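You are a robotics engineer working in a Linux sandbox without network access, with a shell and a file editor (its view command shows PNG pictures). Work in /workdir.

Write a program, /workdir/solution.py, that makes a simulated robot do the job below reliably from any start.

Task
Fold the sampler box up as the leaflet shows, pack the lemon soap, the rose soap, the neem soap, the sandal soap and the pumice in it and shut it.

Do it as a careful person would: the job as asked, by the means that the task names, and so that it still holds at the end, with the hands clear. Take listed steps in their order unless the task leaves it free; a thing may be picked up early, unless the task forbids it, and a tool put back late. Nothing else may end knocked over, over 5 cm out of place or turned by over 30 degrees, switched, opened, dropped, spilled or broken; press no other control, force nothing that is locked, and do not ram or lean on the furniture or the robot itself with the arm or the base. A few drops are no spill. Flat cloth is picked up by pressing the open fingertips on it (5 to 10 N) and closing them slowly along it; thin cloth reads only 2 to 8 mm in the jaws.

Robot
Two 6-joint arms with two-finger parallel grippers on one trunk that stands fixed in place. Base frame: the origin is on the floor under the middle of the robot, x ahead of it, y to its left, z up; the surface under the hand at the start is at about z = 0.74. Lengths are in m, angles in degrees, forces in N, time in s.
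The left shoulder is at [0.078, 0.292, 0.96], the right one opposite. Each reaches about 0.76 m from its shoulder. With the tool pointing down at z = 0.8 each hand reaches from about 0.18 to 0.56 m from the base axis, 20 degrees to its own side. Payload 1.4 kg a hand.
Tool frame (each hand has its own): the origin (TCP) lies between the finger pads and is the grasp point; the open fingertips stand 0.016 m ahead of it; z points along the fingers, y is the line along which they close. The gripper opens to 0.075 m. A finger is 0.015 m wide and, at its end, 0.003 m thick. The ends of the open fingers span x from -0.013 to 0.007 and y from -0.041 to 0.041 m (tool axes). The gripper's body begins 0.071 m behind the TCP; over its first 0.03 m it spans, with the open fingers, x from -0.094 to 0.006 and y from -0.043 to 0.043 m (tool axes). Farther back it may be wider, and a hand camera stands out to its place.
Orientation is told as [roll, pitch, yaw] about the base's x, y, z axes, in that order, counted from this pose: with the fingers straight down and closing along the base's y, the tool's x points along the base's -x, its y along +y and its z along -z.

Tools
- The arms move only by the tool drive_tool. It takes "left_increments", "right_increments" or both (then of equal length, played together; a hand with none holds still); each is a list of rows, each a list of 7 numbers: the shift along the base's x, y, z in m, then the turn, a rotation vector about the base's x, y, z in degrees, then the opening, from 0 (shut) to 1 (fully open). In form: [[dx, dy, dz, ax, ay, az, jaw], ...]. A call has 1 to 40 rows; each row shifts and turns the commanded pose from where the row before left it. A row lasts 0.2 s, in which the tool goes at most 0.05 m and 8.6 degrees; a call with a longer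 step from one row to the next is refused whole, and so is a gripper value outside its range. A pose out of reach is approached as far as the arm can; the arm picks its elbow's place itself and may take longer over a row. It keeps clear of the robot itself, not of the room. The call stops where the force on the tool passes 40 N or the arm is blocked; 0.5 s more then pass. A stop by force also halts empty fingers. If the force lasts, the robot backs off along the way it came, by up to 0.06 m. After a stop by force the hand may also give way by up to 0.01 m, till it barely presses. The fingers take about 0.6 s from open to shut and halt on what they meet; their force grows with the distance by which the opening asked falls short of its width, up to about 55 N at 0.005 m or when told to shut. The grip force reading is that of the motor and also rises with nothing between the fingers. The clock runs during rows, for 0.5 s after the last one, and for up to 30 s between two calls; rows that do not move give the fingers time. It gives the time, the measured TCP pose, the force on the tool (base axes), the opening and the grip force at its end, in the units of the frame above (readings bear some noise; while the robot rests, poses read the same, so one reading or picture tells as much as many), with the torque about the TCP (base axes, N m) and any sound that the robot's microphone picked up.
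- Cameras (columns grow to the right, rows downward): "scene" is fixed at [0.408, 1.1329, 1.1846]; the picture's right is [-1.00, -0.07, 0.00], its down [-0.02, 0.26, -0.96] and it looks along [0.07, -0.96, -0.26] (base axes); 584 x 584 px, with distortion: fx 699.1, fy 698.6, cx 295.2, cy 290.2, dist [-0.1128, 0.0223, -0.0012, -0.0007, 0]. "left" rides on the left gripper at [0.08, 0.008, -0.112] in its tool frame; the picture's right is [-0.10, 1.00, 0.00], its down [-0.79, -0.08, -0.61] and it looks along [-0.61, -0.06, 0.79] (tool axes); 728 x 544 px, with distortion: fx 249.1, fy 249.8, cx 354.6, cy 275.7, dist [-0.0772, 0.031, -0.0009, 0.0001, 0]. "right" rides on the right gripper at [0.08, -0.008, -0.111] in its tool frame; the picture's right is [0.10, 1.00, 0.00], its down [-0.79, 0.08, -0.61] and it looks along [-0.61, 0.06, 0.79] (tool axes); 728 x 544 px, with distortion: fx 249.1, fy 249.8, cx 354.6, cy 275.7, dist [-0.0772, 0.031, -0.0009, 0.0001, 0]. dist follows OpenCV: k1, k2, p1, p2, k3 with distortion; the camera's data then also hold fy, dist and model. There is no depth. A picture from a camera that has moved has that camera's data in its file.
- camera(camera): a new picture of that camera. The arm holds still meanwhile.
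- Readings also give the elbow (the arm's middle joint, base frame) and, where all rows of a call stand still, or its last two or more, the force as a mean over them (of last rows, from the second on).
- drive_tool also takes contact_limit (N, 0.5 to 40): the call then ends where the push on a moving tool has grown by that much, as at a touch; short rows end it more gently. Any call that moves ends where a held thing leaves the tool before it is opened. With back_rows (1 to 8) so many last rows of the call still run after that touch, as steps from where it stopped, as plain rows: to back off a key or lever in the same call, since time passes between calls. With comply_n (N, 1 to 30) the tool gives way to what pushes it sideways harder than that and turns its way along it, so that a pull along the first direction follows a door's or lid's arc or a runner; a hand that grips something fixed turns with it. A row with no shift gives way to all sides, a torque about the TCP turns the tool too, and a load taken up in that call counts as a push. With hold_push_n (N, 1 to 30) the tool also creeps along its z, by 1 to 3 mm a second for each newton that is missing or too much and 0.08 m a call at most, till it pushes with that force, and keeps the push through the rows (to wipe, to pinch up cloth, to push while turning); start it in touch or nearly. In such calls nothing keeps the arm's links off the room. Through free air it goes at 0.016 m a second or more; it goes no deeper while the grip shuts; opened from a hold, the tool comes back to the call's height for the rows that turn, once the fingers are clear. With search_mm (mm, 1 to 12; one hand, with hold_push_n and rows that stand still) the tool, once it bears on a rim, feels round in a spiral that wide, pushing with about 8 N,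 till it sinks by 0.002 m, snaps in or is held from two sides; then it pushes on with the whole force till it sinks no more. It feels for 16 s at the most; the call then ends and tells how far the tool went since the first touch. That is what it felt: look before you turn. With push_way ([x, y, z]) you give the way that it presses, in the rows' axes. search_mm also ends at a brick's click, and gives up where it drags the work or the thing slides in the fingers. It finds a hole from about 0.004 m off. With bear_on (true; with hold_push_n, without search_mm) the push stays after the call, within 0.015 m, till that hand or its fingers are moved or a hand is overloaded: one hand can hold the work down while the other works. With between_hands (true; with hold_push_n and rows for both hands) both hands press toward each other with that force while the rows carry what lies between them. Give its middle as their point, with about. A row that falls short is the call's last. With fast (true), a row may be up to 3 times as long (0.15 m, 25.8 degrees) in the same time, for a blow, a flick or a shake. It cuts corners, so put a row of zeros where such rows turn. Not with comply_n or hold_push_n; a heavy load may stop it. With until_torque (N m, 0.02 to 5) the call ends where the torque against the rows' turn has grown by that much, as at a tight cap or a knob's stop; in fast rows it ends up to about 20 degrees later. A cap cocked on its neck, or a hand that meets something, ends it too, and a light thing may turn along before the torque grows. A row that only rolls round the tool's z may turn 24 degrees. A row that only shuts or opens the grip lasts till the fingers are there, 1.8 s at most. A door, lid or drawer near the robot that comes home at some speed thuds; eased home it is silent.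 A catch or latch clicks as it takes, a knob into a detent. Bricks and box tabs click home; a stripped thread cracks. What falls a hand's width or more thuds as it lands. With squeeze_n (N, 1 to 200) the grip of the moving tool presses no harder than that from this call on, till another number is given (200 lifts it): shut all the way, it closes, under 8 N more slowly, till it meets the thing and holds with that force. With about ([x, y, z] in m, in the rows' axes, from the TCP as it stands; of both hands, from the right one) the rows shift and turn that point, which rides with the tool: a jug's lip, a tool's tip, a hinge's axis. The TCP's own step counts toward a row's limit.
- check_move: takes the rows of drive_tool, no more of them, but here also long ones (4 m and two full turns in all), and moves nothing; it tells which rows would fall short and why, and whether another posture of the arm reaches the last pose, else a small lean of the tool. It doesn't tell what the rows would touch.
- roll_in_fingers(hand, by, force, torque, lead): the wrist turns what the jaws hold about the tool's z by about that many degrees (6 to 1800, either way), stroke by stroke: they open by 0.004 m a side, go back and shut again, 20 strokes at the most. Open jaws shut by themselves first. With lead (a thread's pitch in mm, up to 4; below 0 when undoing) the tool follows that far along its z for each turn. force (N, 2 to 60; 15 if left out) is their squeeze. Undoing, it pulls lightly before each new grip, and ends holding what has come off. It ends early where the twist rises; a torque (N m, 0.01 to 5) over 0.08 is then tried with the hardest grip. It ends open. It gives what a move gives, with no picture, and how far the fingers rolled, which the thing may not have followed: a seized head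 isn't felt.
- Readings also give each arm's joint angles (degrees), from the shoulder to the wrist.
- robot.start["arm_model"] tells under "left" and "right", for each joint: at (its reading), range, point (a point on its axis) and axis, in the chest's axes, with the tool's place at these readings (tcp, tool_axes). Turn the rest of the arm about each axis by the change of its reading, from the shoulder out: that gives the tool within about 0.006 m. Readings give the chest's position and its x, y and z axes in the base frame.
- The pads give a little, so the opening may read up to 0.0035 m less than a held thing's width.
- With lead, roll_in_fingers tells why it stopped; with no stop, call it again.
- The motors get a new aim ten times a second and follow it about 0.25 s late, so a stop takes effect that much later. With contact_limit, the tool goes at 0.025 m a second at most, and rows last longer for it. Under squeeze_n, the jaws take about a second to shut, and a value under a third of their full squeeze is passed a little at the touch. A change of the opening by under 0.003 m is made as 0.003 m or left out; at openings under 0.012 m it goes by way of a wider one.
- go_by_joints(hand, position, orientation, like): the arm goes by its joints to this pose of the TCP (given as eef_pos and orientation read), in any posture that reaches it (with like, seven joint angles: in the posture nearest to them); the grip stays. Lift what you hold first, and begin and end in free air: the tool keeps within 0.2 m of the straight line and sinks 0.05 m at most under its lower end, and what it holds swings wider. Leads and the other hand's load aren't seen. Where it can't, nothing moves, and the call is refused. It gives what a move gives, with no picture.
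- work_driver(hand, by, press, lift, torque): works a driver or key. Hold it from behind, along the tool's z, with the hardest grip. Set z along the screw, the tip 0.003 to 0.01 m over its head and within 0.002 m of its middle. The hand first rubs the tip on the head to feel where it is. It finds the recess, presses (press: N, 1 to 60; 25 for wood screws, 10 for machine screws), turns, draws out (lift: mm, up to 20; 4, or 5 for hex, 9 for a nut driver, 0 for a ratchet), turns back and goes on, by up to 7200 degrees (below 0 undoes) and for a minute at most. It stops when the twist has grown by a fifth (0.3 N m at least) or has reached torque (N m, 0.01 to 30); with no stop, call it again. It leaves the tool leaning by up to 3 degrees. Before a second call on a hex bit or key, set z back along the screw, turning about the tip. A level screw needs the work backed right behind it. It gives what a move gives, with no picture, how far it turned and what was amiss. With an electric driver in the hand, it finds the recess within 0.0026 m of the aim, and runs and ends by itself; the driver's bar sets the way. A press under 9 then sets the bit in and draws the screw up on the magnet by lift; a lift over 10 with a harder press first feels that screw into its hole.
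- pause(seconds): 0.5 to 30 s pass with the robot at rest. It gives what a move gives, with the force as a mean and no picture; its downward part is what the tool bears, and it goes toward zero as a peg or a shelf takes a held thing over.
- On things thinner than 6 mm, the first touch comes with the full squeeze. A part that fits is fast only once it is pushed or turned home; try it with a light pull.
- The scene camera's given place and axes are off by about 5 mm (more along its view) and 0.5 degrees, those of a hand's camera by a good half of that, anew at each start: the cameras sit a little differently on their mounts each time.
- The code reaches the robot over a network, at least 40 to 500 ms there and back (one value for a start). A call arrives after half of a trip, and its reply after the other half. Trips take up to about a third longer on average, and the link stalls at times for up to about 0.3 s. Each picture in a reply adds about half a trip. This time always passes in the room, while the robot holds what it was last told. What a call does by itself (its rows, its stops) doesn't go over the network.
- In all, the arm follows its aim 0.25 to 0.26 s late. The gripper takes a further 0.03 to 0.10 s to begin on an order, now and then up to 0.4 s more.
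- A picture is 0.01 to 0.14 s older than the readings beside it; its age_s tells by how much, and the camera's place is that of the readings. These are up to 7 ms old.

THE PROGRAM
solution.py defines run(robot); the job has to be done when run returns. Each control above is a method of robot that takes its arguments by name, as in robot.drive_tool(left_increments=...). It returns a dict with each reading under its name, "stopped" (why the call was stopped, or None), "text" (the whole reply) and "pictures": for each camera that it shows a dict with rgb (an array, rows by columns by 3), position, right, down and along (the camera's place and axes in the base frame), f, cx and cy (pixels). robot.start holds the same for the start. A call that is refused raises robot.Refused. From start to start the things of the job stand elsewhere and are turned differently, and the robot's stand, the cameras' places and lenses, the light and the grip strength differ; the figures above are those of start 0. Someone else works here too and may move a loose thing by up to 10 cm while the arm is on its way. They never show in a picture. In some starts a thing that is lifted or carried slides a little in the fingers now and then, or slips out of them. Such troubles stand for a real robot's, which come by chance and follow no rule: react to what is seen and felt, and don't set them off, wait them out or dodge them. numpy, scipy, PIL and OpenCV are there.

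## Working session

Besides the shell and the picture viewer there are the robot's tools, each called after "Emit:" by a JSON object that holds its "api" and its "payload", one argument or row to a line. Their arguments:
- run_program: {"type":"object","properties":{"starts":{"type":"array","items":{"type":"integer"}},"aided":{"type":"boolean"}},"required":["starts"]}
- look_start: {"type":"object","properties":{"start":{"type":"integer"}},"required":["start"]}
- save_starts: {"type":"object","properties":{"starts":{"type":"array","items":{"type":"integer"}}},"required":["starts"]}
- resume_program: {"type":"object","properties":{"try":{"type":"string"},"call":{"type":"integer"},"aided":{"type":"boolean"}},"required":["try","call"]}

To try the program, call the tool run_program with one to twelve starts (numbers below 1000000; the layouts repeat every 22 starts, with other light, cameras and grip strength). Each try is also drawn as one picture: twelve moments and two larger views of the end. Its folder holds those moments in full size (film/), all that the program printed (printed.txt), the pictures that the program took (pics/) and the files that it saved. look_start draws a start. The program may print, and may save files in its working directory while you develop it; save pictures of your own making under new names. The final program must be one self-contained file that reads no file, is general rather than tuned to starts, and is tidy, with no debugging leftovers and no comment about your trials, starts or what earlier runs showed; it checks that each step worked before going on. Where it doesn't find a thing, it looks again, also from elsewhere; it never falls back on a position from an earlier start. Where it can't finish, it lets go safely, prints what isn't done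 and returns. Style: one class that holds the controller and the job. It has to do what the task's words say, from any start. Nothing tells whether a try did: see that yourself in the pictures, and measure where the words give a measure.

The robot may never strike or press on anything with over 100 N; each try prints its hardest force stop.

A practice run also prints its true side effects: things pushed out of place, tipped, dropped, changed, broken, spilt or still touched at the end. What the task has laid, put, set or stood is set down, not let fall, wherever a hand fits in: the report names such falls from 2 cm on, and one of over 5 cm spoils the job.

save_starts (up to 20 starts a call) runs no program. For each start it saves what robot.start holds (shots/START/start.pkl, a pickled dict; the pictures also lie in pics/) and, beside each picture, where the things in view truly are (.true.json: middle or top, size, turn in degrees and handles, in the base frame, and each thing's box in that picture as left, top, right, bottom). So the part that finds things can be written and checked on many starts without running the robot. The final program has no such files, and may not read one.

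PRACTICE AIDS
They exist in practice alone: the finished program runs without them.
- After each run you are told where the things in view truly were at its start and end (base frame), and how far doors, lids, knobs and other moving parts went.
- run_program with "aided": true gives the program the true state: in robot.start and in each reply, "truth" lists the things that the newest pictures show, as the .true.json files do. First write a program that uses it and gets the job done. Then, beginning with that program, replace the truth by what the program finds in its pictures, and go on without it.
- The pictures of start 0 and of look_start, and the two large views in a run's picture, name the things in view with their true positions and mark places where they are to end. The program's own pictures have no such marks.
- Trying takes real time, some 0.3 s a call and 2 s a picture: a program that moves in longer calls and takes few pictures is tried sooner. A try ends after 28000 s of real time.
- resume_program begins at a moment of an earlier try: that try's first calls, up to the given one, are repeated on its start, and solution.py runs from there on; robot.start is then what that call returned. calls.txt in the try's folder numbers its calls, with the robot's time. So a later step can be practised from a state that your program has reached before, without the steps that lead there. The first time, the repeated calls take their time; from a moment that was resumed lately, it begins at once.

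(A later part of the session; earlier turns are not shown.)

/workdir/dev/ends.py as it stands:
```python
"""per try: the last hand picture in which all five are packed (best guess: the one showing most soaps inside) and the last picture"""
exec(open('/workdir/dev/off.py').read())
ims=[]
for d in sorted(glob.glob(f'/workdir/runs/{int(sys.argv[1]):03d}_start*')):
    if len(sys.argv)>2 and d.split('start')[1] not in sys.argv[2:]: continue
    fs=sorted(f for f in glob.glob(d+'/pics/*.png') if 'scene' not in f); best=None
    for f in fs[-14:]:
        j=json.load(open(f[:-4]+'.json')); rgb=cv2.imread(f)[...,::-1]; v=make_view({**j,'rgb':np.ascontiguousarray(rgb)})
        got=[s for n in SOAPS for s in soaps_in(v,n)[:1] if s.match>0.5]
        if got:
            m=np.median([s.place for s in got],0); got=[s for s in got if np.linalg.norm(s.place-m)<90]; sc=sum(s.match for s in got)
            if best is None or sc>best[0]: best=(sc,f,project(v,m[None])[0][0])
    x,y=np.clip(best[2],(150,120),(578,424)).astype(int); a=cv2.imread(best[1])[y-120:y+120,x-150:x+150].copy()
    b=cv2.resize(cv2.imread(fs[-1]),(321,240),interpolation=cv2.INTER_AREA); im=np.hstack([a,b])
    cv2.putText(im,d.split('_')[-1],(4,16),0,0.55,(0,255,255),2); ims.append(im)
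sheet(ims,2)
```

View /workdir/v/a.png

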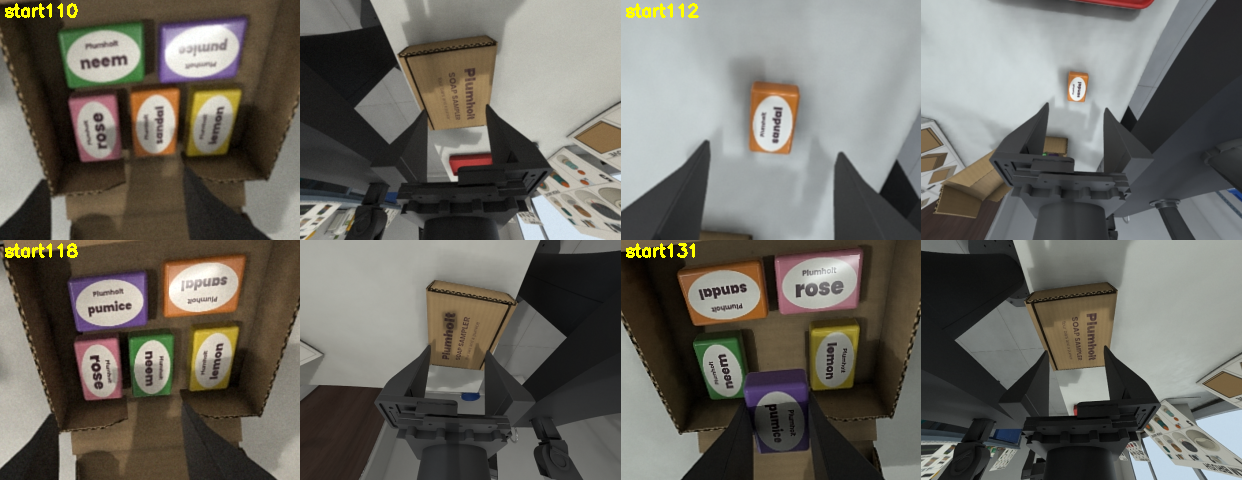

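Emit:
{"api": "run_program", "payload": {
  "starts": [134,125,126,121,111,113,114,115],
  "aided": false
}}

```text
start 134: the program ran to its end; ended at 975 s after 518 calls; force stops 0; side effects: none; picture: runs/109_start134/film.png
truly, at the start (base frame, m): sampler box middle [0.464, -0.067, 0.741], turned 84.0 degrees; lemon soap middle [0.292, 0.175, 0.749], turned -82.0 degrees; sampler box inside top [0.462, -0.067, 0.743], turned 84.0 degrees; rose soap middle [0.388, -0.307, 0.749], turned 58.0 degrees; neem soap middle [0.218, 0.152, 0.749], turned 132.0 degrees; sandal soap middle [0.287, -0.242, 0.749], turned -108.0 degrees; pumice middle [0.385, 0.175, 0.749], turned 57.0 degrees; sampler box left lid wing middle [0.278, -0.142, 0.741], turned to 0.0 degrees (shut 90.0, open 0.0); sampler box left back ear middle [0.364, -0.163, 0.741], turned to 0.0 degrees (shut 90.0, open 0.0); sampler box lid middle [0.292, -0.048, 0.741], turned to -0.0 degrees (shut 90.0, open 0.0); sampler box back wall middle [0.375, -0.057, 0.741], turned to -0.0 degrees (shut 90.0, open 0.0); sampler box lid flap middle [0.213, -0.039, 0.741], turned to 0.0 degrees (shut 90.0, open 0.0); sampler box left side middle [0.452, -0.173, 0.741], turned to -0.0 degrees (shut 90.0, open 0.0); sampler box right lid wing middle [0.299, 0.047, 0.741], turned to 0.0 degrees (shut 90.0, open 0.0); sampler box right back ear middle [0.388, 0.048, 0.741], turned to 0.0 degrees (shut 90.0, open 0.0); sampler box left front ear middle [0.542, -0.183, 0.741], turned to -0.0 degrees (shut 90.0, open 0.0)
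truly, at the end (base frame, m): red tray middle [0.302, -0.53, 0.754], turned -90.0 degrees; sampler box left side middle [0.335, 0.012, 0.766], turned to 89.7 degrees (shut 90.0, open 0.0); bristle head middle [0.465, -0.475, 0.758], turned -90.0 degrees; sampler box right side middle [0.343, -0.151, 0.766], turned to 89.2 degrees (shut 90.0, open 0.0); sampler box left lid wing middle [0.34, 0.004, 0.772], turned to 99.7 degrees (shut 90.0, open 0.0); sampler box right lid wing middle [0.347, -0.144, 0.772], turned to 99.2 degrees (shut 90.0, open 0.0); sampler box left back ear middle [0.398, -0.013, 0.766], turned to 89.4 degrees (shut 90.0, open 0.0); drain grid middle [0.535, -0.395, 0.748], turned -90.0 degrees; sampler box wall top middle [0.277, -0.072, 0.791], turned to 80.7 degrees (shut 90.0, open 0.0); sampler box lid middle [0.346, -0.069, 0.79], turned to 92.8 degrees (shut 90.0, open 0.0); sampler box lid flap middle [0.286, -0.072, 0.77], turned to 86.9 degrees (shut 90.0, open 0.0); sampler box inner wall middle [0.281, -0.072, 0.767], turned to 98.3 degrees (shut 90.0, open 0.0); sampler box front wall middle [0.274, -0.073, 0.766], turned to 89.5 degrees (shut 90.0, open 0.0); drip dish middle [0.475, -0.58, 0.756], turned -90.0 degrees; soap chamber middle [0.555, -0.49, 0.759], turned -90.0 degrees; sampler box back wall middle [0.405, -0.067, 0.766], turned to 87.5 degrees (shut 90.0, open 0.0)
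truly, parts that move: sampler box left lid wing turns from 90 (shut) to 0 (open) degrees: 0 at the start, -0.2 to 172 on the way, 99.7 at the end; sampler box left back ear turns from 90 (shut) to 0 (open) degrees: 0 at the start, -40.5 to 154 on the way, 89.4 at the end; sampler box lid turns from 90 (shut) to 0 (open) degrees: -0 at the start, -0 to 92.8 on the way, 92.8 at the end; sampler box back wall turns from 90 (shut) to 0 (open) degrees: -0 at the start, -0.8 to 90.5 on the way, 87.5 at the end; sampler box lid flap turns from 90 (shut) to 0 (open) degrees: 0 at the start, -1.3 to 101.7 on the way, 86.9 at the end; sampler box left side turns from 90 (shut) to 0 (open) degrees: -0 at the start, -0 to 149.7 on the way, 89.7 at the end; sampler box right lid wing turns from 90 (shut) to 0 (open) degrees: 0 at the start, 0 to 172 on the way, 99.2 at the end; sampler box right back ear turns from 90 (shut) to 0 (open) degrees: 0 at the start, -59.5 to 153 on the way, 89.5 at the end

start 125: the program ran to its end; ended at 867 s after 462 calls; force stops 0; side effects: none; picture: runs/109_start125/film.png
truly, at the start (base frame, m): sampler box middle [0.322, -0.09, 0.741], turned -82.0 degrees; lemon soap middle [0.262, 0.107, 0.749], turned 105.0 degrees; sampler box inside top [0.323, -0.09, 0.743], turned -82.0 degrees; rose soap middle [0.557, -0.259, 0.749], turned -156.0 degrees; neem soap middle [0.21, 0.196, 0.749], turned 178.0 degrees; sandal soap middle [0.425, -0.266, 0.749], turned 31.0 degrees; pumice middle [0.537, 0.097, 0.749], turned -12.0 degrees; sampler box right side middle [0.337, -0.195, 0.741], turned to -0.0 degrees (shut 90.0, open 0.0); sampler box left side middle [0.307, 0.015, 0.741], turned to -0.0 degrees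 (shut 90.0, open 0.0); sampler box left back ear middle [0.395, 0.027, 0.741], turned to 0.0 degrees (shut 90.0, open 0.0); sampler box right front ear middle [0.247, -0.208, 0.741], turned to -0.0 degrees (shut 90.0, open 0.0); sampler box right back ear middle [0.424, -0.183, 0.741], turned to 0.0 degrees (shut 90.0, open 0.0); sampler box left front ear middle [0.217, 0.002, 0.741], turned to -0.0 degrees (shut 90.0, open 0.0); sampler box front wall middle [0.233, -0.102, 0.741], turned to -0.0 degrees (shut 90.0, open 0.0); sampler box left lid wing middle [0.483, 0.029, 0.741], turned to 0.0 degrees (shut 90.0, open 0.0); sampler box back wall middle [0.41, -0.078, 0.741], turned to -0.0 degrees (shut 90.0, open 0.0)
truly, at the end (base frame, m): sampler box middle [0.368, -0.079, 0.741], turned -90.0 degrees; red tray middle [0.302, -0.53, 0.754], turned -90.0 degrees; sampler box right side middle [0.368, -0.16, 0.766], turned to 91.5 degrees (shut 90.0, open 0.0); sampler box right lid wing middle [0.372, -0.153, 0.774], turned to 100.0 degrees (shut 90.0, open 0.0); bristle head middle [0.465, -0.475, 0.758], turned -90.0 degrees; sampler box left side middle [0.367, 0.003, 0.766], turned to 90.0 degrees (shut 90.0, open 0.0); sampler box left lid wing middle [0.371, -0.005, 0.774], turned to 99.5 degrees (shut 90.0, open 0.0); drain grid middle [0.535, -0.395, 0.748], turned -90.0 degrees; sampler box wall top middle [0.306, -0.079, 0.791], turned to 85.7 degrees (shut 90.0, open 0.0); sampler box lid flap middle [0.314, -0.079, 0.773], turned to 88.1 degrees (shut 90.0, open 0.0); sampler box front wall middle [0.303, -0.079, 0.766], turned to 89.4 degrees (shut 90.0, open 0.0); sampler box inner wall middle [0.31, -0.079, 0.767], turned to 93.4 degrees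 (shut 90.0, open 0.0); sampler box left back ear middle [0.429, -0.025, 0.766], turned to 89.4 degrees (shut 90.0, open 0.0); sampler box lid middle [0.375, -0.079, 0.792], turned to 91.3 degrees (shut 90.0, open 0.0); drip dish middle [0.475, -0.58, 0.756], turned -90.0 degrees; soap chamber middle [0.555, -0.49, 0.759], turned -90.0 degrees
truly, parts that move: sampler box right side turns from 90 (shut) to 0 (open) degrees: -0 at the start, -0 to 154.3 on the way, 91.5 at the end; sampler box left side turns from 90 (shut) to 0 (open) degrees: -0 at the start, -0 to 152.7 on the way, 90 at the end; sampler box left back ear turns from 90 (shut) to 0 (open) degrees: 0 at the start, -51.7 to 154.6 on the way, 89.4 at the end; sampler box right front ear turns from 90 (shut) to 0 (open) degrees: -0 at the start, -57.4 to 154.3 on the way, 89.6 at the end; sampler box right back ear turns from 90 (shut) to 0 (open) degrees: 0 at the start, -57.3 to 155.7 on the way, 89.5 at the end; sampler box left front ear turns from 90 (shut) to 0 (open) degrees: -0 at the start, -51.7 to 152.8 on the way, 89.6 at the end; sampler box front wall turns from 90 (shut) to 0 (open) degrees: -0 at the start, -0 to 90.5 on the way, 89.4 at the end; sampler box left lid wing turns from 90 (shut) to 0 (open) degrees: 0 at the start, 0 to 172 on the way, 99.5 at the end

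start 126: the program ran to its end; ended at 928 s after 446 calls; force stops 0; side effects: none; picture: runs/109_start126/film.png
truly, at the start (base frame, m): sampler box middle [0.447, -0.135, 0.741], turned -77.0 degrees; lemon soap middle [0.535, 0.078, 0.749], turned -174.0 degrees; sampler box inside top [0.449, -0.134, 0.743], turned -77.0 degrees; rose soap middle [0.383, -0.357, 0.749], turned -8.0 degrees; neem soap middle [0.418, 0.091, 0.749], turned -72.0 degrees; sandal soap middle [0.592, -0.308, 0.749], turned -141.0 degrees; pumice middle [0.297, 0.046, 0.749], turned 86.0 degrees; sampler box inner wall middle [0.306, -0.168, 0.741], turned to -0.0 degrees (shut 90.0, open 0.0); sampler box wall top middle [0.333, -0.161, 0.741], turned to -0.0 degrees (shut 90.0, open 0.0); sampler box right front ear middle [0.383, -0.259, 0.741], turned to -0.0 degrees (shut 90.0, open 0.0); sampler box front wall middle [0.36, -0.155, 0.741], turned to -0.0 degrees (shut 90.0, open 0.0); sampler box right side middle [0.471, -0.238, 0.741], turned to -0.0 degrees (shut 90.0, open 0.0); sampler box left front ear middle [0.335, -0.052, 0.741], turned to -0.0 degrees (shut 90.0, open 0.0); sampler box left side middle [0.423, -0.031, 0.741], turned to -0.0 degrees (shut 90.0, open 0.0); sampler box right back ear middle [0.558, -0.218, 0.741], turned to 0.0 degrees (shut 90.0, open 0.0); sampler box back wall middle [0.534, -0.114, 0.741], turned to -0.0 degrees (shut 90.0, open 0.0)
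truly, at the end (base frame, m): sampler box left side middle [0.34, 0.013, 0.766], turned to 89.9 degrees (shut 90.0, open 0.0); sampler box left lid wing middle [0.345, 0.005, 0.773], turned to 100.0 degrees (shut 90.0, open 0.0); sampler box right side middle [0.354, -0.15, 0.766], turned to 89.7 degrees (shut 90.0, open 0.0); sampler box right lid wing middle [0.357, -0.142, 0.773], turned to 100.1 degrees (shut 90.0, open 0.0); red tray middle [0.352, -0.58, 0.754], turned -90.0 degrees; sampler box left back ear middle [0.404, -0.009, 0.766], turned to 89.4 degrees (shut 90.0, open 0.0); sampler box wall top middle [0.286, -0.074, 0.791], turned to 81.2 degrees (shut 90.0, open 0.0); sampler box lid middle [0.354, -0.068, 0.791], turned to 92.2 degrees (shut 90.0, open 0.0); bristle head middle [0.515, -0.525, 0.758], turned -90.0 degrees; sampler box lid flap middle [0.294, -0.073, 0.771], turned to 87.4 degrees (shut 90.0, open 0.0); sampler box inner wall middle [0.289, -0.073, 0.767], turned to 97.9 degrees (shut 90.0, open 0.0); sampler box front wall middle [0.282, -0.074, 0.766], turned to 89.5 degrees (shut 90.0, open 0.0); sampler box back wall middle [0.412, -0.063, 0.766], turned to 87.4 degrees (shut 90.0, open 0.0); drain grid middle [0.585, -0.445, 0.748], turned -90.0 degrees; drip dish middle [0.525, -0.63, 0.756], turned -90.0 degrees; soap chamber middle [0.605, -0.54, 0.759], turned -90.0 degrees
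truly, parts that move: sampler box inner wall turns from 90 (shut) to 0 (open) degrees: -0 at the start, -0 to 110.8 on the way, 97.9 at the end; sampler box wall top turns from 90 (shut) to 0 (open) degrees: -0 at the start, -0 to 97.5 on the way, 81.2 at the end; sampler box right front ear turns from 90 (shut) to 0 (open) degrees: -0 at the start, -60.3 to 157 on the way, 89.6 at the end; sampler box front wall turns from 90 (shut) to 0 (open) degrees: -0 at the start, -0 to 90.4 on the way, 89.5 at the end; sampler box right side turns from 90 (shut) to 0 (open) degrees: -0 at the start, -0 to 155.2 on the way, 89.7 at the end; sampler box left front ear turns from 90 (shut) to 0 (open) degrees: -0 at the start, -56.8 to 152 on the way, 89.6 at the end; sampler box left side turns from 90 (shut) to 0 (open) degrees: -0 at the start, -0 to 154.1 on the way, 89.9 at the end; sampler box right back ear turns from 90 (shut) to 0 (open) degrees: 0 at the start, -56.9 to 156 on the way, 89.4 at the end

start 121: the program ran to its end; ended at 955 s after 511 calls; force stops 0; side effects: none; picture: runs/109_start121/film.png
truly, at the start (base frame, m): sampler box middle [0.367, -0.115, 0.741], turned 95.0 degrees; lemon soap middle [0.282, 0.071, 0.749], turned -44.0 degrees; sampler box inside top [0.366, -0.115, 0.743], turned 95.0 degrees; rose soap middle [0.293, -0.31, 0.749], turned 9.0 degrees; neem soap middle [0.266, 0.172, 0.749], turned 139.0 degrees; sandal soap middle [0.22, -0.306, 0.749], turned 170.0 degrees; pumice middle [0.379, 0.141, 0.749], turned -151.0 degrees; sampler box left back ear middle [0.288, -0.228, 0.741], turned to 0.0 degrees (shut 90.0, open 0.0); sampler box left side middle [0.377, -0.221, 0.741], turned to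 -0.0 degrees (shut 90.0, open 0.0); sampler box left lid wing middle [0.2, -0.226, 0.741], turned to 0.0 degrees (shut 90.0, open 0.0); sampler box back wall middle [0.278, -0.123, 0.741], turned to -0.0 degrees (shut 90.0, open 0.0); sampler box right back ear middle [0.269, -0.017, 0.741], turned to 0.0 degrees (shut 90.0, open 0.0); sampler box left front ear middle [0.467, -0.212, 0.741], turned to -0.0 degrees (shut 90.0, open 0.0); sampler box lid middle [0.195, -0.131, 0.741], turned to -0.0 degrees (shut 90.0, open 0.0); sampler box right side middle [0.358, -0.009, 0.741], turned to -0.0 degrees (shut 90.0, open 0.0); sampler box right lid wing middle [0.183, -0.036, 0.741], turned to 0.0 degrees (shut 90.0, open 0.0)
truly, at the end (base frame, m): red tray middle [0.302, -0.53, 0.754], turned -90.0 degrees; sampler box right side middle [0.361, -0.143, 0.766], turned to 89.7 degrees (shut 90.0, open 0.0); sampler box left side middle [0.353, 0.02, 0.766], turned to 89.9 degrees (shut 90.0, open 0.0); sampler box right lid wing middle [0.365, -0.135, 0.771], turned to 99.9 degrees (shut 90.0, open 0.0); bristle head middle [0.465, -0.475, 0.758], turned -90.0 degrees; sampler box left lid wing middle [0.358, 0.013, 0.771], turned to 99.7 degrees (shut 90.0, open 0.0); drain grid middle [0.535, -0.395, 0.748], turned -90.0 degrees; sampler box left back ear middle [0.416, -0.004, 0.766], turned to 89.4 degrees (shut 90.0, open 0.0); sampler box wall top middle [0.296, -0.064, 0.791], turned to 80.6 degrees (shut 90.0, open 0.0); sampler box front wall middle [0.292, -0.064, 0.766], turned to 89.5 degrees (shut 90.0, open 0.0); sampler box inner wall middle [0.3, -0.064, 0.767], turned to 98.4 degrees (shut 90.0, open 0.0); sampler box lid flap middle [0.304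, -0.064, 0.768], turned to 86.2 degrees (shut 90.0, open 0.0); sampler box lid middle [0.364, -0.061, 0.789], turned to 93.6 degrees (shut 90.0, open 0.0); drip dish middle [0.475, -0.58, 0.756], turned -90.0 degrees; soap chamber middle [0.555, -0.49, 0.759], turned -90.0 degrees; sampler box back wall middle [0.423, -0.058, 0.766], turned to 87.5 degrees (shut 90.0, open 0.0)
truly, parts that move: sampler box left back ear turns from 90 (shut) to 0 (open) degrees: 0 at the start, -57.4 to 155.4 on the way, 89.4 at the end; sampler box left side turns from 90 (shut) to 0 (open) degrees: -0 at the start, -0 to 154.4 on the way, 89.9 at the end; sampler box left lid wing turns from 90 (shut) to 0 (open) degrees: 0 at the start, -0.2 to 172 on the way, 99.7 at the end; sampler box back wall turns from 90 (shut) to 0 (open) degrees: -0 at the start, -0.7 to 90.5 on the way, 87.5 at the end; sampler box right back ear turns from 90 (shut) to 0 (open) degrees: 0 at the start, -59.9 to 155.6 on the way, 89.4 at the end; sampler box left front ear turns from 90 (shut) to 0 (open) degrees: -0 at the start, -57.4 to 153.1 on the way, 89.6 at the end; sampler box lid turns from 90 (shut) to 0 (open) degrees: -0 at the start, -0 to 93.6 on the way, 93.6 at the end; sampler box right side turns from 90 (shut) to 0 (open) degrees: -0 at the start, -0 to 156.6 on the way, 89.7 at the end

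start 111: the program ran to its end; ended at 793 s after 403 calls; force stops 0; side effects: none; picture: runs/109_start111/film.png
truly, at the start (base frame, m): sampler box middle [0.415, -0.055, 0.741], turned -78.0 degrees; lemon soap middle [0.317, 0.212, 0.749], turned 87.0 degrees; sampler box inside top [0.417, -0.054, 0.743], turned -78.0 degrees; rose soap middle [0.315, -0.247, 0.749], turned 68.0 degrees; neem soap middle [0.5, 0.223, 0.749], turned -72.0 degrees; sandal soap middle [0.311, -0.318, 0.749], turned 17.0 degrees; pumice middle [0.428, 0.208, 0.749], turned -22.0 degrees; sampler box inner wall middle [0.273, -0.084, 0.741], turned to -0.0 degrees (shut 90.0, open 0.0); sampler box wall top middle [0.3, -0.078, 0.741], turned to -0.0 degrees (shut 90.0, open 0.0); sampler box front wall middle [0.328, -0.073, 0.741], turned to -0.0 degrees (shut 90.0, open 0.0); sampler box right front ear middle [0.348, -0.177, 0.741], turned to -0.0 degrees (shut 90.0, open 0.0); sampler box left front ear middle [0.305, 0.031, 0.741], turned to -0.0 degrees (shut 90.0, open 0.0); sampler box right side middle [0.436, -0.159, 0.741], turned to -0.0 degrees (shut 90.0, open 0.0); sampler box left side middle [0.394, 0.049, 0.741], turned to -0.0 degrees (shut 90.0, open 0.0); sampler box back wall middle [0.503, -0.037, 0.741], turned to -0.0 degrees (shut 90.0, open 0.0); sampler box right back ear middle [0.523, -0.141, 0.741], turned to 0.0 degrees (shut 90.0, open 0.0)
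truly, at the end (base frame, m): red tray middle [0.352, -0.48, 0.754], turned -90.0 degrees; sampler box right side middle [0.365, -0.131, 0.766], turned to 90.0 degrees (shut 90.0, open 0.0); sampler box right lid wing middle [0.369, -0.123, 0.773], turned to 99.8 degrees (shut 90.0, open 0.0); sampler box left side middle [0.365, 0.032, 0.766], turned to 90.1 degrees (shut 90.0, open 0.0); sampler box left lid wing middle [0.369, 0.025, 0.773], turned to 99.4 degrees (shut 90.0, open 0.0); bristle head middle [0.515, -0.425, 0.758], turned -90.0 degrees; sampler box wall top middle [0.303, -0.05, 0.791], turned to 82.6 degrees (shut 90.0, open 0.0); sampler box lid flap middle [0.312, -0.05, 0.771], turned to 87.3 degrees (shut 90.0, open 0.0); sampler box front wall middle [0.3, -0.05, 0.766], turned to 89.5 degrees (shut 90.0, open 0.0); sampler box inner wall middle [0.307, -0.05, 0.767], turned to 96.5 degrees (shut 90.0, open 0.0); sampler box lid middle [0.372, -0.049, 0.791], turned to 92.3 degrees (shut 90.0, open 0.0); sampler box left back ear middle [0.426, 0.005, 0.766], turned to 89.4 degrees (shut 90.0, open 0.0); drain grid middle [0.585, -0.345, 0.748], turned -90.0 degrees; sampler box back wall middle [0.431, -0.049, 0.766], turned to 87.4 degrees (shut 90.0, open 0.0); soap chamber middle [0.605, -0.44, 0.759], turned -90.0 degrees
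truly, parts that move: sampler box inner wall turns from 90 (shut) to 0 (open) degrees: -0 at the start, -0 to 111 on the way, 96.5 at the end; sampler box wall top turns from 90 (shut) to 0 (open) degrees: -0 at the start, -0.1 to 97.6 on the way, 82.6 at the end; sampler box front wall turns from 90 (shut) to 0 (open) degrees: -0 at the start, -0 to 90.5 on the way, 89.5 at the end; sampler box right front ear turns from 90 (shut) to 0 (open) degrees: -0 at the start, -60.6 to 166.3 on the way, 89.6 at the end; sampler box left front ear turns from 90 (shut) to 0 (open) degrees: -0 at the start, -53.9 to 151.9 on the way, 89.6 at the end; sampler box right side turns from 90 (shut) to 0 (open) degrees: -0 at the start, -0 to 155.2 on the way, 90 at the end; sampler box left side turns from 90 (shut) to 0 (open) degrees: -0 at the start, -0 to 153.3 on the way, 90.1 at the end; sampler box back wall turns from 90 (shut) to 0 (open) degrees: -0 at the start, -0.8 to 90.5 on the way, 87.4 at the end

start 113: the program ran to its end; ended at 998 s after 468 calls; force stops 0; side effects: none; picture: runs/109_start113/film.png
truly, at the start (base frame, m): sampler box middle [0.401, -0.044, 0.741], turned -90.0 degrees; lemon soap middle [0.463, 0.152, 0.749], turned -16.0 degrees; sampler box inside top [0.403, -0.044, 0.743], turned -90.0 degrees; rose soap middle [0.42, -0.282, 0.749], turned 156.0 degrees; neem soap middle [0.366, 0.163, 0.749], turned -94.0 degrees; sandal soap middle [0.687, -0.238, 0.749], turned 126.0 degrees; pumice middle [0.628, 0.173, 0.749], turned -98.0 degrees; sampler box left front ear middle [0.31, 0.061, 0.741], turned to -0.0 degrees (shut 90.0, open 0.0); sampler box left side middle [0.401, 0.062, 0.741], turned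 to -0.0 degrees (shut 90.0, open 0.0); sampler box front wall middle [0.312, -0.045, 0.741], turned to -0.0 degrees (shut 90.0, open 0.0); sampler box wall top middle [0.284, -0.045, 0.741], turned to -0.0 degrees (shut 90.0, open 0.0); sampler box inner wall middle [0.257, -0.045, 0.741], turned to -0.0 degrees (shut 90.0, open 0.0); sampler box left back ear middle [0.489, 0.062, 0.741], turned to 0.0 degrees (shut 90.0, open 0.0); red tray middle [0.402, -0.53, 0.754], turned -90.0 degrees; sampler box back wall middle [0.49, -0.044, 0.741], turned to -0.0 degrees (shut 90.0, open 0.0); sampler box left lid wing middle [0.577, 0.052, 0.741], turned to 0.0 degrees (shut 90.0, open 0.0)
truly, at the end (base frame, m): sampler box left side middle [0.342, 0.056, 0.766], turned to 90.1 degrees (shut 90.0, open 0.0); sampler box left lid wing middle [0.346, 0.048, 0.773], turned to 100.1 degrees (shut 90.0, open 0.0); sampler box right side middle [0.341, -0.106, 0.766], turned to 91.5 degrees (shut 90.0, open 0.0); sampler box right lid wing middle [0.345, -0.099, 0.773], turned to 100.0 degrees (shut 90.0, open 0.0); sampler box left front ear middle [0.28, 0.027, 0.766], turned to 89.6 degrees (shut 90.0, open 0.0); red tray middle [0.402, -0.53, 0.754], turned -90.0 degrees; sampler box left back ear middle [0.403, 0.028, 0.766], turned to 89.4 degrees (shut 90.0, open 0.0); sampler box wall top middle [0.28, -0.025, 0.791], turned to 79.9 degrees (shut 90.0, open 0.0); sampler box lid flap middle [0.288, -0.025, 0.771], turned to 87.5 degrees (shut 90.0, open 0.0); sampler box lid middle [0.348, -0.025, 0.791], turned to 92.1 degrees (shut 90.0, open 0.0); sampler box inner wall middle [0.283, -0.025, 0.768], turned to 99.2 degrees (shut 90.0, open 0.0); sampler box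 front wall middle [0.276, -0.025, 0.766], turned to 89.5 degrees (shut 90.0, open 0.0); sampler box back wall middle [0.407, -0.026, 0.766], turned to 87.4 degrees (shut 90.0, open 0.0); bristle head middle [0.565, -0.475, 0.758], turned -90.0 degrees; drain grid middle [0.635, -0.395, 0.748], turned -90.0 degrees; drip dish middle [0.575, -0.58, 0.756], turned -90.0 degrees
truly, parts that move: sampler box left front ear turns from 90 (shut) to 0 (open) degrees: -0 at the start, -63.9 to 152.1 on the way, 89.6 at the end; sampler box left side turns from 90 (shut) to 0 (open) degrees: -0 at the start, -0 to 156.3 on the way, 90.1 at the end; sampler box front wall turns from 90 (shut) to 0 (open) degrees: -0 at the start, -0.1 to 90.5 on the way, 89.5 at the end; sampler box wall top turns from 90 (shut) to 0 (open) degrees: -0 at the start, -2.3 to 97.8 on the way, 79.9 at the end; sampler box inner wall turns from 90 (shut) to 0 (open) degrees: -0 at the start, -1.9 to 111.4 on the way, 99.2 at the end; sampler box left back ear turns from 90 (shut) to 0 (open) degrees: 0 at the start, -60.9 to 155.4 on the way, 89.4 at the end; sampler box back wall turns from 90 (shut) to 0 (open) degrees: -0 at the start, -0.8 to 90.5 on the way, 87.4 at the end; sampler box left lid wing turns from 90 (shut) to 0 (open) degrees: 0 at the start, -0.1 to 172 on the way, 100.1 at the end

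start 114: the program ran to its end; ended at 905 s after 439 calls; force stops 0; side effects: none; picture: runs/109_start114/film.png
truly, at the start (base frame, m): sampler box middle [0.455, 0.081, 0.741], turned -98.0 degrees; lemon soap middle [0.325, 0.27, 0.749], turned 145.0 degrees; sampler box inside top [0.456, 0.081, 0.743], turned -98.0 degrees; rose soap middle [0.357, -0.201, 0.749], turned 89.0 degrees; neem soap middle [0.517, 0.283, 0.749], turned 54.0 degrees; sandal soap middle [0.569, -0.116, 0.749], turned -131.0 degrees; pumice middle [0.61, 0.264, 0.749], turned -76.0 degrees; sampler box right front ear middle [0.35, -0.011, 0.741], turned to -0.0 degrees (shut 90.0, open 0.0); sampler box left front ear middle [0.38, 0.199, 0.741], turned to -0.0 degrees (shut 90.0, open 0.0); sampler box right side middle [0.44, -0.024, 0.741], turned to -0.0 degrees (shut 90.0, open 0.0); sampler box left side middle [0.47, 0.186, 0.741], turned to -0.0 degrees (shut 90.0, open 0.0); sampler box inner wall middle [0.312, 0.101, 0.741], turned to -0.0 degrees (shut 90.0, open 0.0); sampler box wall top middle [0.339, 0.097, 0.741], turned to -0.0 degrees (shut 90.0, open 0.0); sampler box front wall middle [0.366, 0.093, 0.741], turned to -0.0 degrees (shut 90.0, open 0.0); sampler box right back ear middle [0.528, -0.036, 0.741], turned to 0.0 degrees (shut 90.0, open 0.0); sampler box left back ear middle [0.557, 0.174, 0.741], turned to 0.0 degrees (shut 90.0, open 0.0)
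truly, at the end (base frame, m): sampler box middle [0.372, 0.049, 0.741], turned -90.0 degrees; rose soap middle [0.398, 0.006, 0.752], turned -1.0 degrees; neem soap middle [0.399, 0.049, 0.752], turned 0.0 degrees; sandal soap middle [0.348, 0.02, 0.752], turned 89.0 degrees; red tray middle [0.402, -0.38, 0.754], turned -90.0 degrees; sampler box right side middle [0.371, -0.033, 0.766], turned to 90.0 degrees (shut 90.0, open 0.0); sampler box left side middle [0.373, 0.13, 0.766], turned to 90.3 degrees (shut 90.0, open 0.0); sampler box left lid wing middle [0.377, 0.122, 0.771], turned to 100.3 degrees (shut 90.0, open 0.0); sampler box wall top middle [0.31, 0.049, 0.791], turned to 80.5 degrees (shut 90.0, open 0.0); sampler box left back ear middle [0.434, 0.102, 0.766], turned to 89.5 degrees (shut 90.0, open 0.0); sampler box front wall middle [0.307, 0.049, 0.766], turned to 89.5 degrees (shut 90.0, open 0.0); sampler box inner wall middle [0.314, 0.049, 0.767], turned to 98.5 degrees (shut 90.0, open 0.0); sampler box lid flap middle [0.319, 0.049, 0.768], turned to 86.0 degrees (shut 90.0, open 0.0); sampler box lid middle [0.379, 0.049, 0.789], turned to 93.7 degrees (shut 90.0, open 0.0); bristle head middle [0.565, -0.325, 0.758], turned -90.0 degrees; sampler box back wall middle [0.438, 0.048, 0.766], turned to 87.5 degrees (shut 90.0, open 0.0)
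truly, parts that move: sampler box right front ear turns from 90 (shut) to 0 (open) degrees: -0 at the start, -50.2 to 152.3 on the way, 89.6 at the end; sampler box left front ear turns from 90 (shut) to 0 (open) degrees: -0 at the start, -50.5 to 149.9 on the way, 89.6 at the end; sampler box right side turns from 90 (shut) to 0 (open) degrees: -0 at the start, -0 to 152.3 on the way, 90 at the end; sampler box left side turns from 90 (shut) to 0 (open) degrees: -0 at the start, -0 to 152.4 on the way, 90.3 at the end; sampler box inner wall turns from 90 (shut) to 0 (open) degrees: -0 at the start, -0.6 to 109.7 on the way, 98.5 at the end; sampler box wall top turns from 90 (shut) to 0 (open) degrees: -0 at the start, -0.9 to 97.9 on the way, 80.5 at the end; sampler box front wall turns from 90 (shut) to 0 (open) degrees: -0 at the start, -0.1 to 90.5 on the way, 89.5 at the end; sampler box right back ear turns from 90 (shut) to 0 (open) degrees: 0 at the start, -50.2 to 154.1 on the way, 89.4 at the end

start 115: the program ran to its end; ended at 812 s after 395 calls; force stops 0; side effects: none; picture: runs/109_start115/film.png
truly, at the start (base frame, m): sampler box middle [0.314, -0.045, 0.741], turned -85.0 degrees; lemon soap middle [0.5, 0.256, 0.749], turned -23.0 degrees; sampler box inside top [0.315, -0.044, 0.743], turned -85.0 degrees; rose soap middle [0.33, -0.234, 0.749], turned -56.0 degrees; neem soap middle [0.275, 0.206, 0.749], turned -58.0 degrees; sandal soap middle [0.568, -0.26, 0.749], turned -25.0 degrees; pumice middle [0.38, 0.165, 0.749], turned -73.0 degrees; sampler box right side middle [0.322, -0.15, 0.741], turned to -0.0 degrees (shut 90.0, open 0.0); sampler box right front ear middle [0.232, -0.158, 0.741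], turned to -0.0 degrees (shut 90.0, open 0.0); sampler box right back ear middle [0.411, -0.143, 0.741], turned to 0.0 degrees (shut 90.0, open 0.0); sampler box front wall middle [0.225, -0.052, 0.741], turned to -0.0 degrees (shut 90.0, open 0.0); sampler box back wall middle [0.403, -0.037, 0.741], turned to -0.0 degrees (shut 90.0, open 0.0); sampler box wall top middle [0.197, -0.054, 0.741], turned to -0.0 degrees (shut 90.0, open 0.0); sampler box left side middle [0.305, 0.061, 0.741], turned to -0.0 degrees (shut 90.0, open 0.0); sampler box inner wall middle [0.169, -0.056, 0.741], turned to -0.0 degrees (shut 90.0, open 0.0); sampler box left back ear middle [0.393, 0.068, 0.741], turned to 0.0 degrees (shut 90.0, open 0.0)
truly, at the end (base frame, m): red tray middle [0.302, -0.48, 0.754], turned -90.0 degrees; bristle head middle [0.465, -0.425, 0.758], turned -90.0 degrees; sampler box left side middle [0.355, 0.05, 0.766], turned to 90.0 degrees (shut 90.0, open 0.0); sampler box left lid wing middle [0.36, 0.043, 0.771], turned to 100.0 degrees (shut 90.0, open 0.0); sampler box right side middle [0.363, -0.113, 0.766], turned to 90.2 degrees (shut 90.0, open 0.0); drain grid middle [0.535, -0.345, 0.748], turned -90.0 degrees; sampler box left back ear middle [0.418, 0.025, 0.766], turned to 89.4 degrees (shut 90.0, open 0.0); sampler box wall top middle [0.298, -0.035, 0.791], turned to 82.3 degrees (shut 90.0, open 0.0); sampler box inner wall middle [0.301, -0.034, 0.767], turned to 96.8 degrees (shut 90.0, open 0.0); sampler box front wall middle [0.294, -0.035, 0.766], turned to 89.5 degrees (shut 90.0, open 0.0); sampler box lid flap middle [0.306, -0.034, 0.767], turned to 85.5 degrees (shut 90.0, open 0.0); drip dish middle [0.475, -0.53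, 0.756], turned -90.0 degrees; sampler box lid middle [0.366, -0.031, 0.789], turned to 94.3 degrees (shut 90.0, open 0.0); soap chamber middle [0.555, -0.44, 0.759], turned -90.0 degrees; sampler box back wall middle [0.425, -0.028, 0.766], turned to 87.6 degrees (shut 90.0, open 0.0)
truly, parts that move: sampler box right side turns from 90 (shut) to 0 (open) degrees: -0 at the start, -0 to 155.4 on the way, 90.2 at the end; sampler box right front ear turns from 90 (shut) to 0 (open) degrees: -0 at the start, -61.2 to 151.9 on the way, 89.6 at the end; sampler box right back ear turns from 90 (shut) to 0 (open) degrees: 0 at the start, -59.1 to 155.2 on the way, 89.5 at the end; sampler box front wall turns from 90 (shut) to 0 (open) degrees: -0 at the start, -0 to 90.5 on the way, 89.5 at the end; sampler box back wall turns from 90 (shut) to 0 (open) degrees: -0 at the start, -0.7 to 90.5 on the way, 87.6 at the end; sampler box wall top turns from 90 (shut) to 0 (open) degrees: -0 at the start, -0 to 97.8 on the way, 82.3 at the end; sampler box left side turns from 90 (shut) to 0 (open) degrees: -0 at the start, -0 to 154.2 on the way, 90 at the end; sampler box inner wall turns from 90 (shut) to 0 (open) degrees: -0 at the start, -0 to 110.1 on the way, 96.8 at the end
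```

```bash
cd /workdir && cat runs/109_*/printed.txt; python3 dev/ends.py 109
```

```text
(no output)
```

View /workdir/v/a.png

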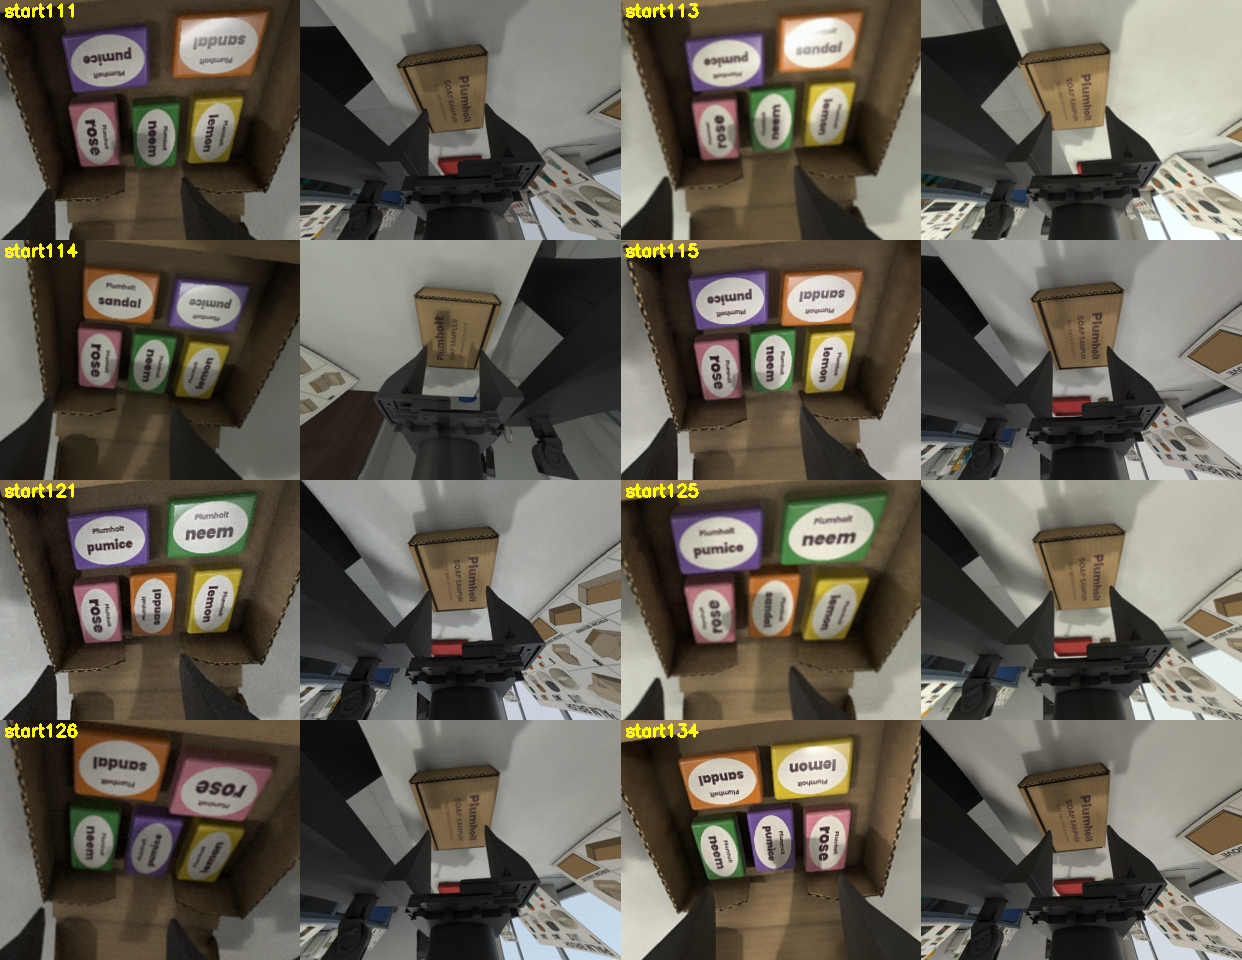

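Emit:
{"api": "run_program", "payload": {
  "starts": [116,117,119,120,122,123,124,127,128,129,130,153],
  "aided": false
}}

```text
start 116: the program ran to its end; ended at 864 s after 435 calls; force stops 0; side effects: none; picture: runs/110_start116/film.png
truly, at the start (base frame, m): sampler box middle [0.381, -0.091, 0.741], turned -105.0 degrees; lemon soap middle [0.229, 0.129, 0.749], turned -110.0 degrees; sampler box inside top [0.383, -0.092, 0.743], turned -105.0 degrees; rose soap middle [0.247, -0.261, 0.749], turned 167.0 degrees; neem soap middle [0.298, 0.153, 0.749], turned 119.0 degrees; sandal soap middle [0.389, -0.365, 0.749], turned 97.0 degrees; pumice middle [0.493, 0.126, 0.749], turned -88.0 degrees; sampler box left front ear middle [0.322, 0.035, 0.741], turned to -0.0 degrees (shut 90.0, open 0.0); sampler box inner wall middle [0.241, -0.053, 0.741], turned to 0.0 degrees (shut 90.0, open 0.0); sampler box wall top middle [0.268, -0.06, 0.741], turned to -0.0 degrees (shut 90.0, open 0.0); sampler box front wall middle [0.295, -0.068, 0.741], turned to -0.0 degrees (shut 90.0, open 0.0); sampler box right front ear middle [0.266, -0.169, 0.741], turned to -0.0 degrees (shut 90.0, open 0.0); sampler box left side middle [0.409, 0.011, 0.741], turned to -0.0 degrees (shut 90.0, open 0.0); sampler box right side middle [0.353, -0.194, 0.741], turned to -0.0 degrees (shut 90.0, open 0.0); sampler box right back ear middle [0.439, -0.217, 0.741], turned to 0.0 degrees (shut 90.0, open 0.0); sampler box back wall middle [0.467, -0.115, 0.741], turned to -0.0 degrees (shut 90.0, open 0.0)
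truly, at the end (base frame, m): red tray middle [0.302, -0.53, 0.754], turned -90.0 degrees; sampler box left side middle [0.345, 0.012, 0.766], turned to 90.0 degrees (shut 90.0, open 0.0); sampler box right side middle [0.348, -0.15, 0.766], turned to 90.8 degrees (shut 90.0, open 0.0); sampler box left lid wing middle [0.349, 0.005, 0.774], turned to 99.8 degrees (shut 90.0, open 0.0); sampler box right lid wing middle [0.352, -0.143, 0.774], turned to 100.2 degrees (shut 90.0, open 0.0); bristle head middle [0.465, -0.475, 0.758], turned -90.0 degrees; sampler box left back ear middle [0.407, -0.014, 0.766], turned to 89.4 degrees (shut 90.0, open 0.0); drain grid middle [0.535, -0.395, 0.748], turned -90.0 degrees; sampler box wall top middle [0.285, -0.07, 0.791], turned to 81.9 degrees (shut 90.0, open 0.0); sampler box lid flap middle [0.293, -0.07, 0.773], turned to 88.1 degrees (shut 90.0, open 0.0); sampler box lid middle [0.354, -0.069, 0.792], turned to 91.4 degrees (shut 90.0, open 0.0); sampler box inner wall middle [0.289, -0.07, 0.767], turned to 97.1 degrees (shut 90.0, open 0.0); sampler box front wall middle [0.282, -0.07, 0.766], turned to 89.5 degrees (shut 90.0, open 0.0); drip dish middle [0.475, -0.58, 0.756], turned -90.0 degrees; soap chamber middle [0.555, -0.49, 0.759], turned -90.0 degrees; sampler box back wall middle [0.412, -0.068, 0.766], turned to 87.4 degrees (shut 90.0, open 0.0)
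truly, parts that move: sampler box left front ear turns from 90 (shut) to 0 (open) degrees: -0 at the start, -60.4 to 151.8 on the way, 89.6 at the end; sampler box inner wall turns from 90 (shut) to 0 (open) degrees: 0 at the start, 0 to 109.9 on the way, 97.1 at the end; sampler box wall top turns from 90 (shut) to 0 (open) degrees: -0 at the start, -0 to 97.8 on the way, 81.9 at the end; sampler box front wall turns from 90 (shut) to 0 (open) degrees: -0 at the start, -0 to 90.1 on the way, 89.5 at the end; sampler box right front ear turns from 90 (shut) to 0 (open) degrees: -0 at the start, -62.7 to 149.7 on the way, 89.6 at the end; sampler box left side turns from 90 (shut) to 0 (open) degrees: -0 at the start, -0 to 155.3 on the way, 90 at the end; sampler box right side turns from 90 (shut) to 0 (open) degrees: -0 at the start, -0 to 155.9 on the way, 90.8 at the end; sampler box right back ear turns from 90 (shut) to 0 (open) degrees: 0 at the start, -59.1 to 153.5 on the way, 89.5 at the end
Trouble while trying to pack the soaps and the pumice: a hand could not reach its place
Trouble while trying to pack the soaps and the pumice: stopped in row 9 (right hand): the held thing left the tool; the commanded pose is now the measured one
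Trouble while trying to pack the soaps and the pumice: the fingers missed the lemon soap
Trouble while trying to pack the soaps and the pumice: a hand could not reach its place

start 117: the program ran to its end; ended at 837 s after 435 calls; force stops 0; side effects: none; picture: runs/110_start117/film.png
truly, at the start (base frame, m): sampler box middle [0.395, -0.022, 0.741], turned -103.0 degrees; lemon soap middle [0.366, 0.201, 0.749], turned -100.0 degrees; sampler box inside top [0.397, -0.022, 0.743], turned -103.0 degrees; rose soap middle [0.594, -0.285, 0.749], turned -19.0 degrees; neem soap middle [0.275, 0.199, 0.749], turned -76.0 degrees; sandal soap middle [0.308, -0.264, 0.749], turned -116.0 degrees; pumice middle [0.59, 0.183, 0.749], turned -101.0 degrees; sampler box right front ear middle [0.283, -0.104, 0.741], turned to -0.0 degrees (shut 90.0, open 0.0); sampler box right side middle [0.371, -0.125, 0.741], turned to -0.0 degrees (shut 90.0, open 0.0); sampler box left front ear middle [0.332, 0.102, 0.741], turned to -0.0 degrees (shut 90.0, open 0.0); sampler box left side middle [0.42, 0.082, 0.741], turned to -0.0 degrees (shut 90.0, open 0.0); sampler box front wall middle [0.308, -0.001, 0.741], turned to -0.0 degrees (shut 90.0, open 0.0); sampler box wall top middle [0.281, 0.005, 0.741], turned to -0.0 degrees (shut 90.0, open 0.0); sampler box inner wall middle [0.254, 0.012, 0.741], turned to 0.0 degrees (shut 90.0, open 0.0); sampler box right back ear middle [0.457, -0.145, 0.741], turned to 0.0 degrees (shut 90.0, open 0.0); sampler box back wall middle [0.482, -0.042, 0.741], turned to -0.0 degrees (shut 90.0, open 0.0)
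truly, at the end (base frame, m): sampler box middle [0.354, -0.065, 0.741], turned -91.0 degrees; pumice middle [0.333, -0.035, 0.752], turned -92.0 degrees; red tray middle [0.352, -0.53, 0.754], turned -90.0 degrees; sampler box left side middle [0.354, 0.016, 0.766], turned to 90.2 degrees (shut 90.0, open 0.0); sampler box right side middle [0.353, -0.146, 0.766], turned to 91.0 degrees (shut 90.0, open 0.0); sampler box left lid wing middle [0.359, -0.002, 0.778], turned to 139.0 degrees (shut 90.0, open 0.0); bristle head middle [0.515, -0.475, 0.758], turned -90.0 degrees; sampler box left back ear middle [0.416, -0.012, 0.766], turned to 89.5 degrees (shut 90.0, open 0.0); sampler box wall top middle [0.292, -0.064, 0.791], turned to 81.3 degrees (shut 90.0, open 0.0); sampler box lid flap middle [0.3, -0.064, 0.768], turned to 86.4 degrees (shut 90.0, open 0.0); sampler box inner wall middle [0.296, -0.064, 0.767], turned to 97.8 degrees (shut 90.0, open 0.0); sampler box front wall middle [0.289, -0.064, 0.766], turned to 89.5 degrees (shut 90.0, open 0.0); sampler box lid middle [0.361, -0.065, 0.789], turned to 93.4 degrees (shut 90.0, open 0.0); drain grid middle [0.585, -0.395, 0.748], turned -90.0 degrees; sampler box back wall middle [0.419, -0.066, 0.766], turned to 87.6 degrees (shut 90.0, open 0.0)
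truly, parts that move: sampler box right front ear turns from 90 (shut) to 0 (open) degrees: -0 at the start, -61.4 to 150.9 on the way, 89.6 at the end; sampler box right side turns from 90 (shut) to 0 (open) degrees: -0 at the start, -0 to 155.5 on the way, 91 at the end; sampler box left front ear turns from 90 (shut) to 0 (open) degrees: -0 at the start, -57.5 to 150.7 on the way, 89.6 at the end; sampler box left side turns from 90 (shut) to 0 (open) degrees: -0 at the start, -0 to 154.4 on the way, 90.2 at the end; sampler box front wall turns from 90 (shut) to 0 (open) degrees: -0 at the start, -0 to 90.1 on the way, 89.5 at the end; sampler box wall top turns from 90 (shut) to 0 (open) degrees: -0 at the start, -0 to 97.3 on the way, 81.3 at the end; sampler box inner wall turns from 90 (shut) to 0 (open) degrees: 0 at the start, 0 to 110.6 on the way, 97.8 at the end; sampler box right back ear turns from 90 (shut) to 0 (open) degrees: 0 at the start, -59.7 to 153.5 on the way, 89.5 at the end

start 119: the program ran to its end; ended at 900 s after 413 calls; force stops 0; side effects: none; picture: runs/110_start119/film.png
truly, at the start (base frame, m): sampler box middle [0.461, 0.059, 0.741], turned -95.0 degrees; lemon soap middle [0.531, 0.232, 0.749], turned 36.0 degrees; sampler box inside top [0.463, 0.059, 0.743], turned -95.0 degrees; rose soap middle [0.309, -0.189, 0.749], turned 97.0 degrees; neem soap middle [0.312, 0.238, 0.749], turned 130.0 degrees; sandal soap middle [0.453, -0.141, 0.749], turned -3.0 degrees; pumice middle [0.403, 0.251, 0.749], turned 19.0 degrees; sampler box left front ear middle [0.38, 0.173, 0.741], turned to -0.0 degrees (shut 90.0, open 0.0); sampler box right front ear middle [0.362, -0.039, 0.741], turned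 to -0.0 degrees (shut 90.0, open 0.0); sampler box inner wall middle [0.317, 0.072, 0.741], turned to -0.0 degrees (shut 90.0, open 0.0); sampler box wall top middle [0.345, 0.069, 0.741], turned to -0.0 degrees (shut 90.0, open 0.0); sampler box front wall middle [0.372, 0.067, 0.741], turned to -0.0 degrees (shut 90.0, open 0.0); sampler box left side middle [0.471, 0.165, 0.741], turned to -0.0 degrees (shut 90.0, open 0.0); sampler box right side middle [0.452, -0.047, 0.741], turned to -0.0 degrees (shut 90.0, open 0.0); sampler box left back ear middle [0.559, 0.157, 0.741], turned to 0.0 degrees (shut 90.0, open 0.0); sampler box right back ear middle [0.541, -0.054, 0.741], turned to 0.0 degrees (shut 90.0, open 0.0)
truly, at the end (base frame, m): sampler box middle [0.355, 0.035, 0.741], turned -94.0 degrees; rose soap middle [0.38, -0.011, 0.752], turned -3.0 degrees; neem soap middle [0.379, 0.031, 0.752], turned 175.0 degrees; pumice middle [0.325, 0.004, 0.752], turned 85.0 degrees; red tray middle [0.352, -0.43, 0.754], turned -90.0 degrees; sampler box right side middle [0.349, -0.046, 0.766], turned to 90.0 degrees (shut 90.0, open 0.0); sampler box right lid wing middle [0.354, -0.039, 0.772], turned to 99.6 degrees (shut 90.0, open 0.0); sampler box left side middle [0.361, 0.116, 0.766], turned to 91.2 degrees (shut 90.0, open 0.0); sampler box left lid wing middle [0.364, 0.108, 0.772], turned to 99.9 degrees (shut 90.0, open 0.0); bristle head middle [0.515, -0.375, 0.758], turned -90.0 degrees; sampler box wall top middle [0.293, 0.039, 0.791], turned to 81.1 degrees (shut 90.0, open 0.0); sampler box left back ear middle [0.42, 0.084, 0.765], turned to 89.5 degrees (shut 90.0, open 0.0); sampler box lid flap middle [0.302, 0.039, 0.77], turned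 to 87.0 degrees (shut 90.0, open 0.0); sampler box front wall middle [0.29, 0.04, 0.766], turned to 89.5 degrees (shut 90.0, open 0.0); sampler box inner wall middle [0.297, 0.039, 0.767], turned to 98.0 degrees (shut 90.0, open 0.0); sampler box lid middle [0.362, 0.034, 0.79], turned to 92.7 degrees (shut 90.0, open 0.0)
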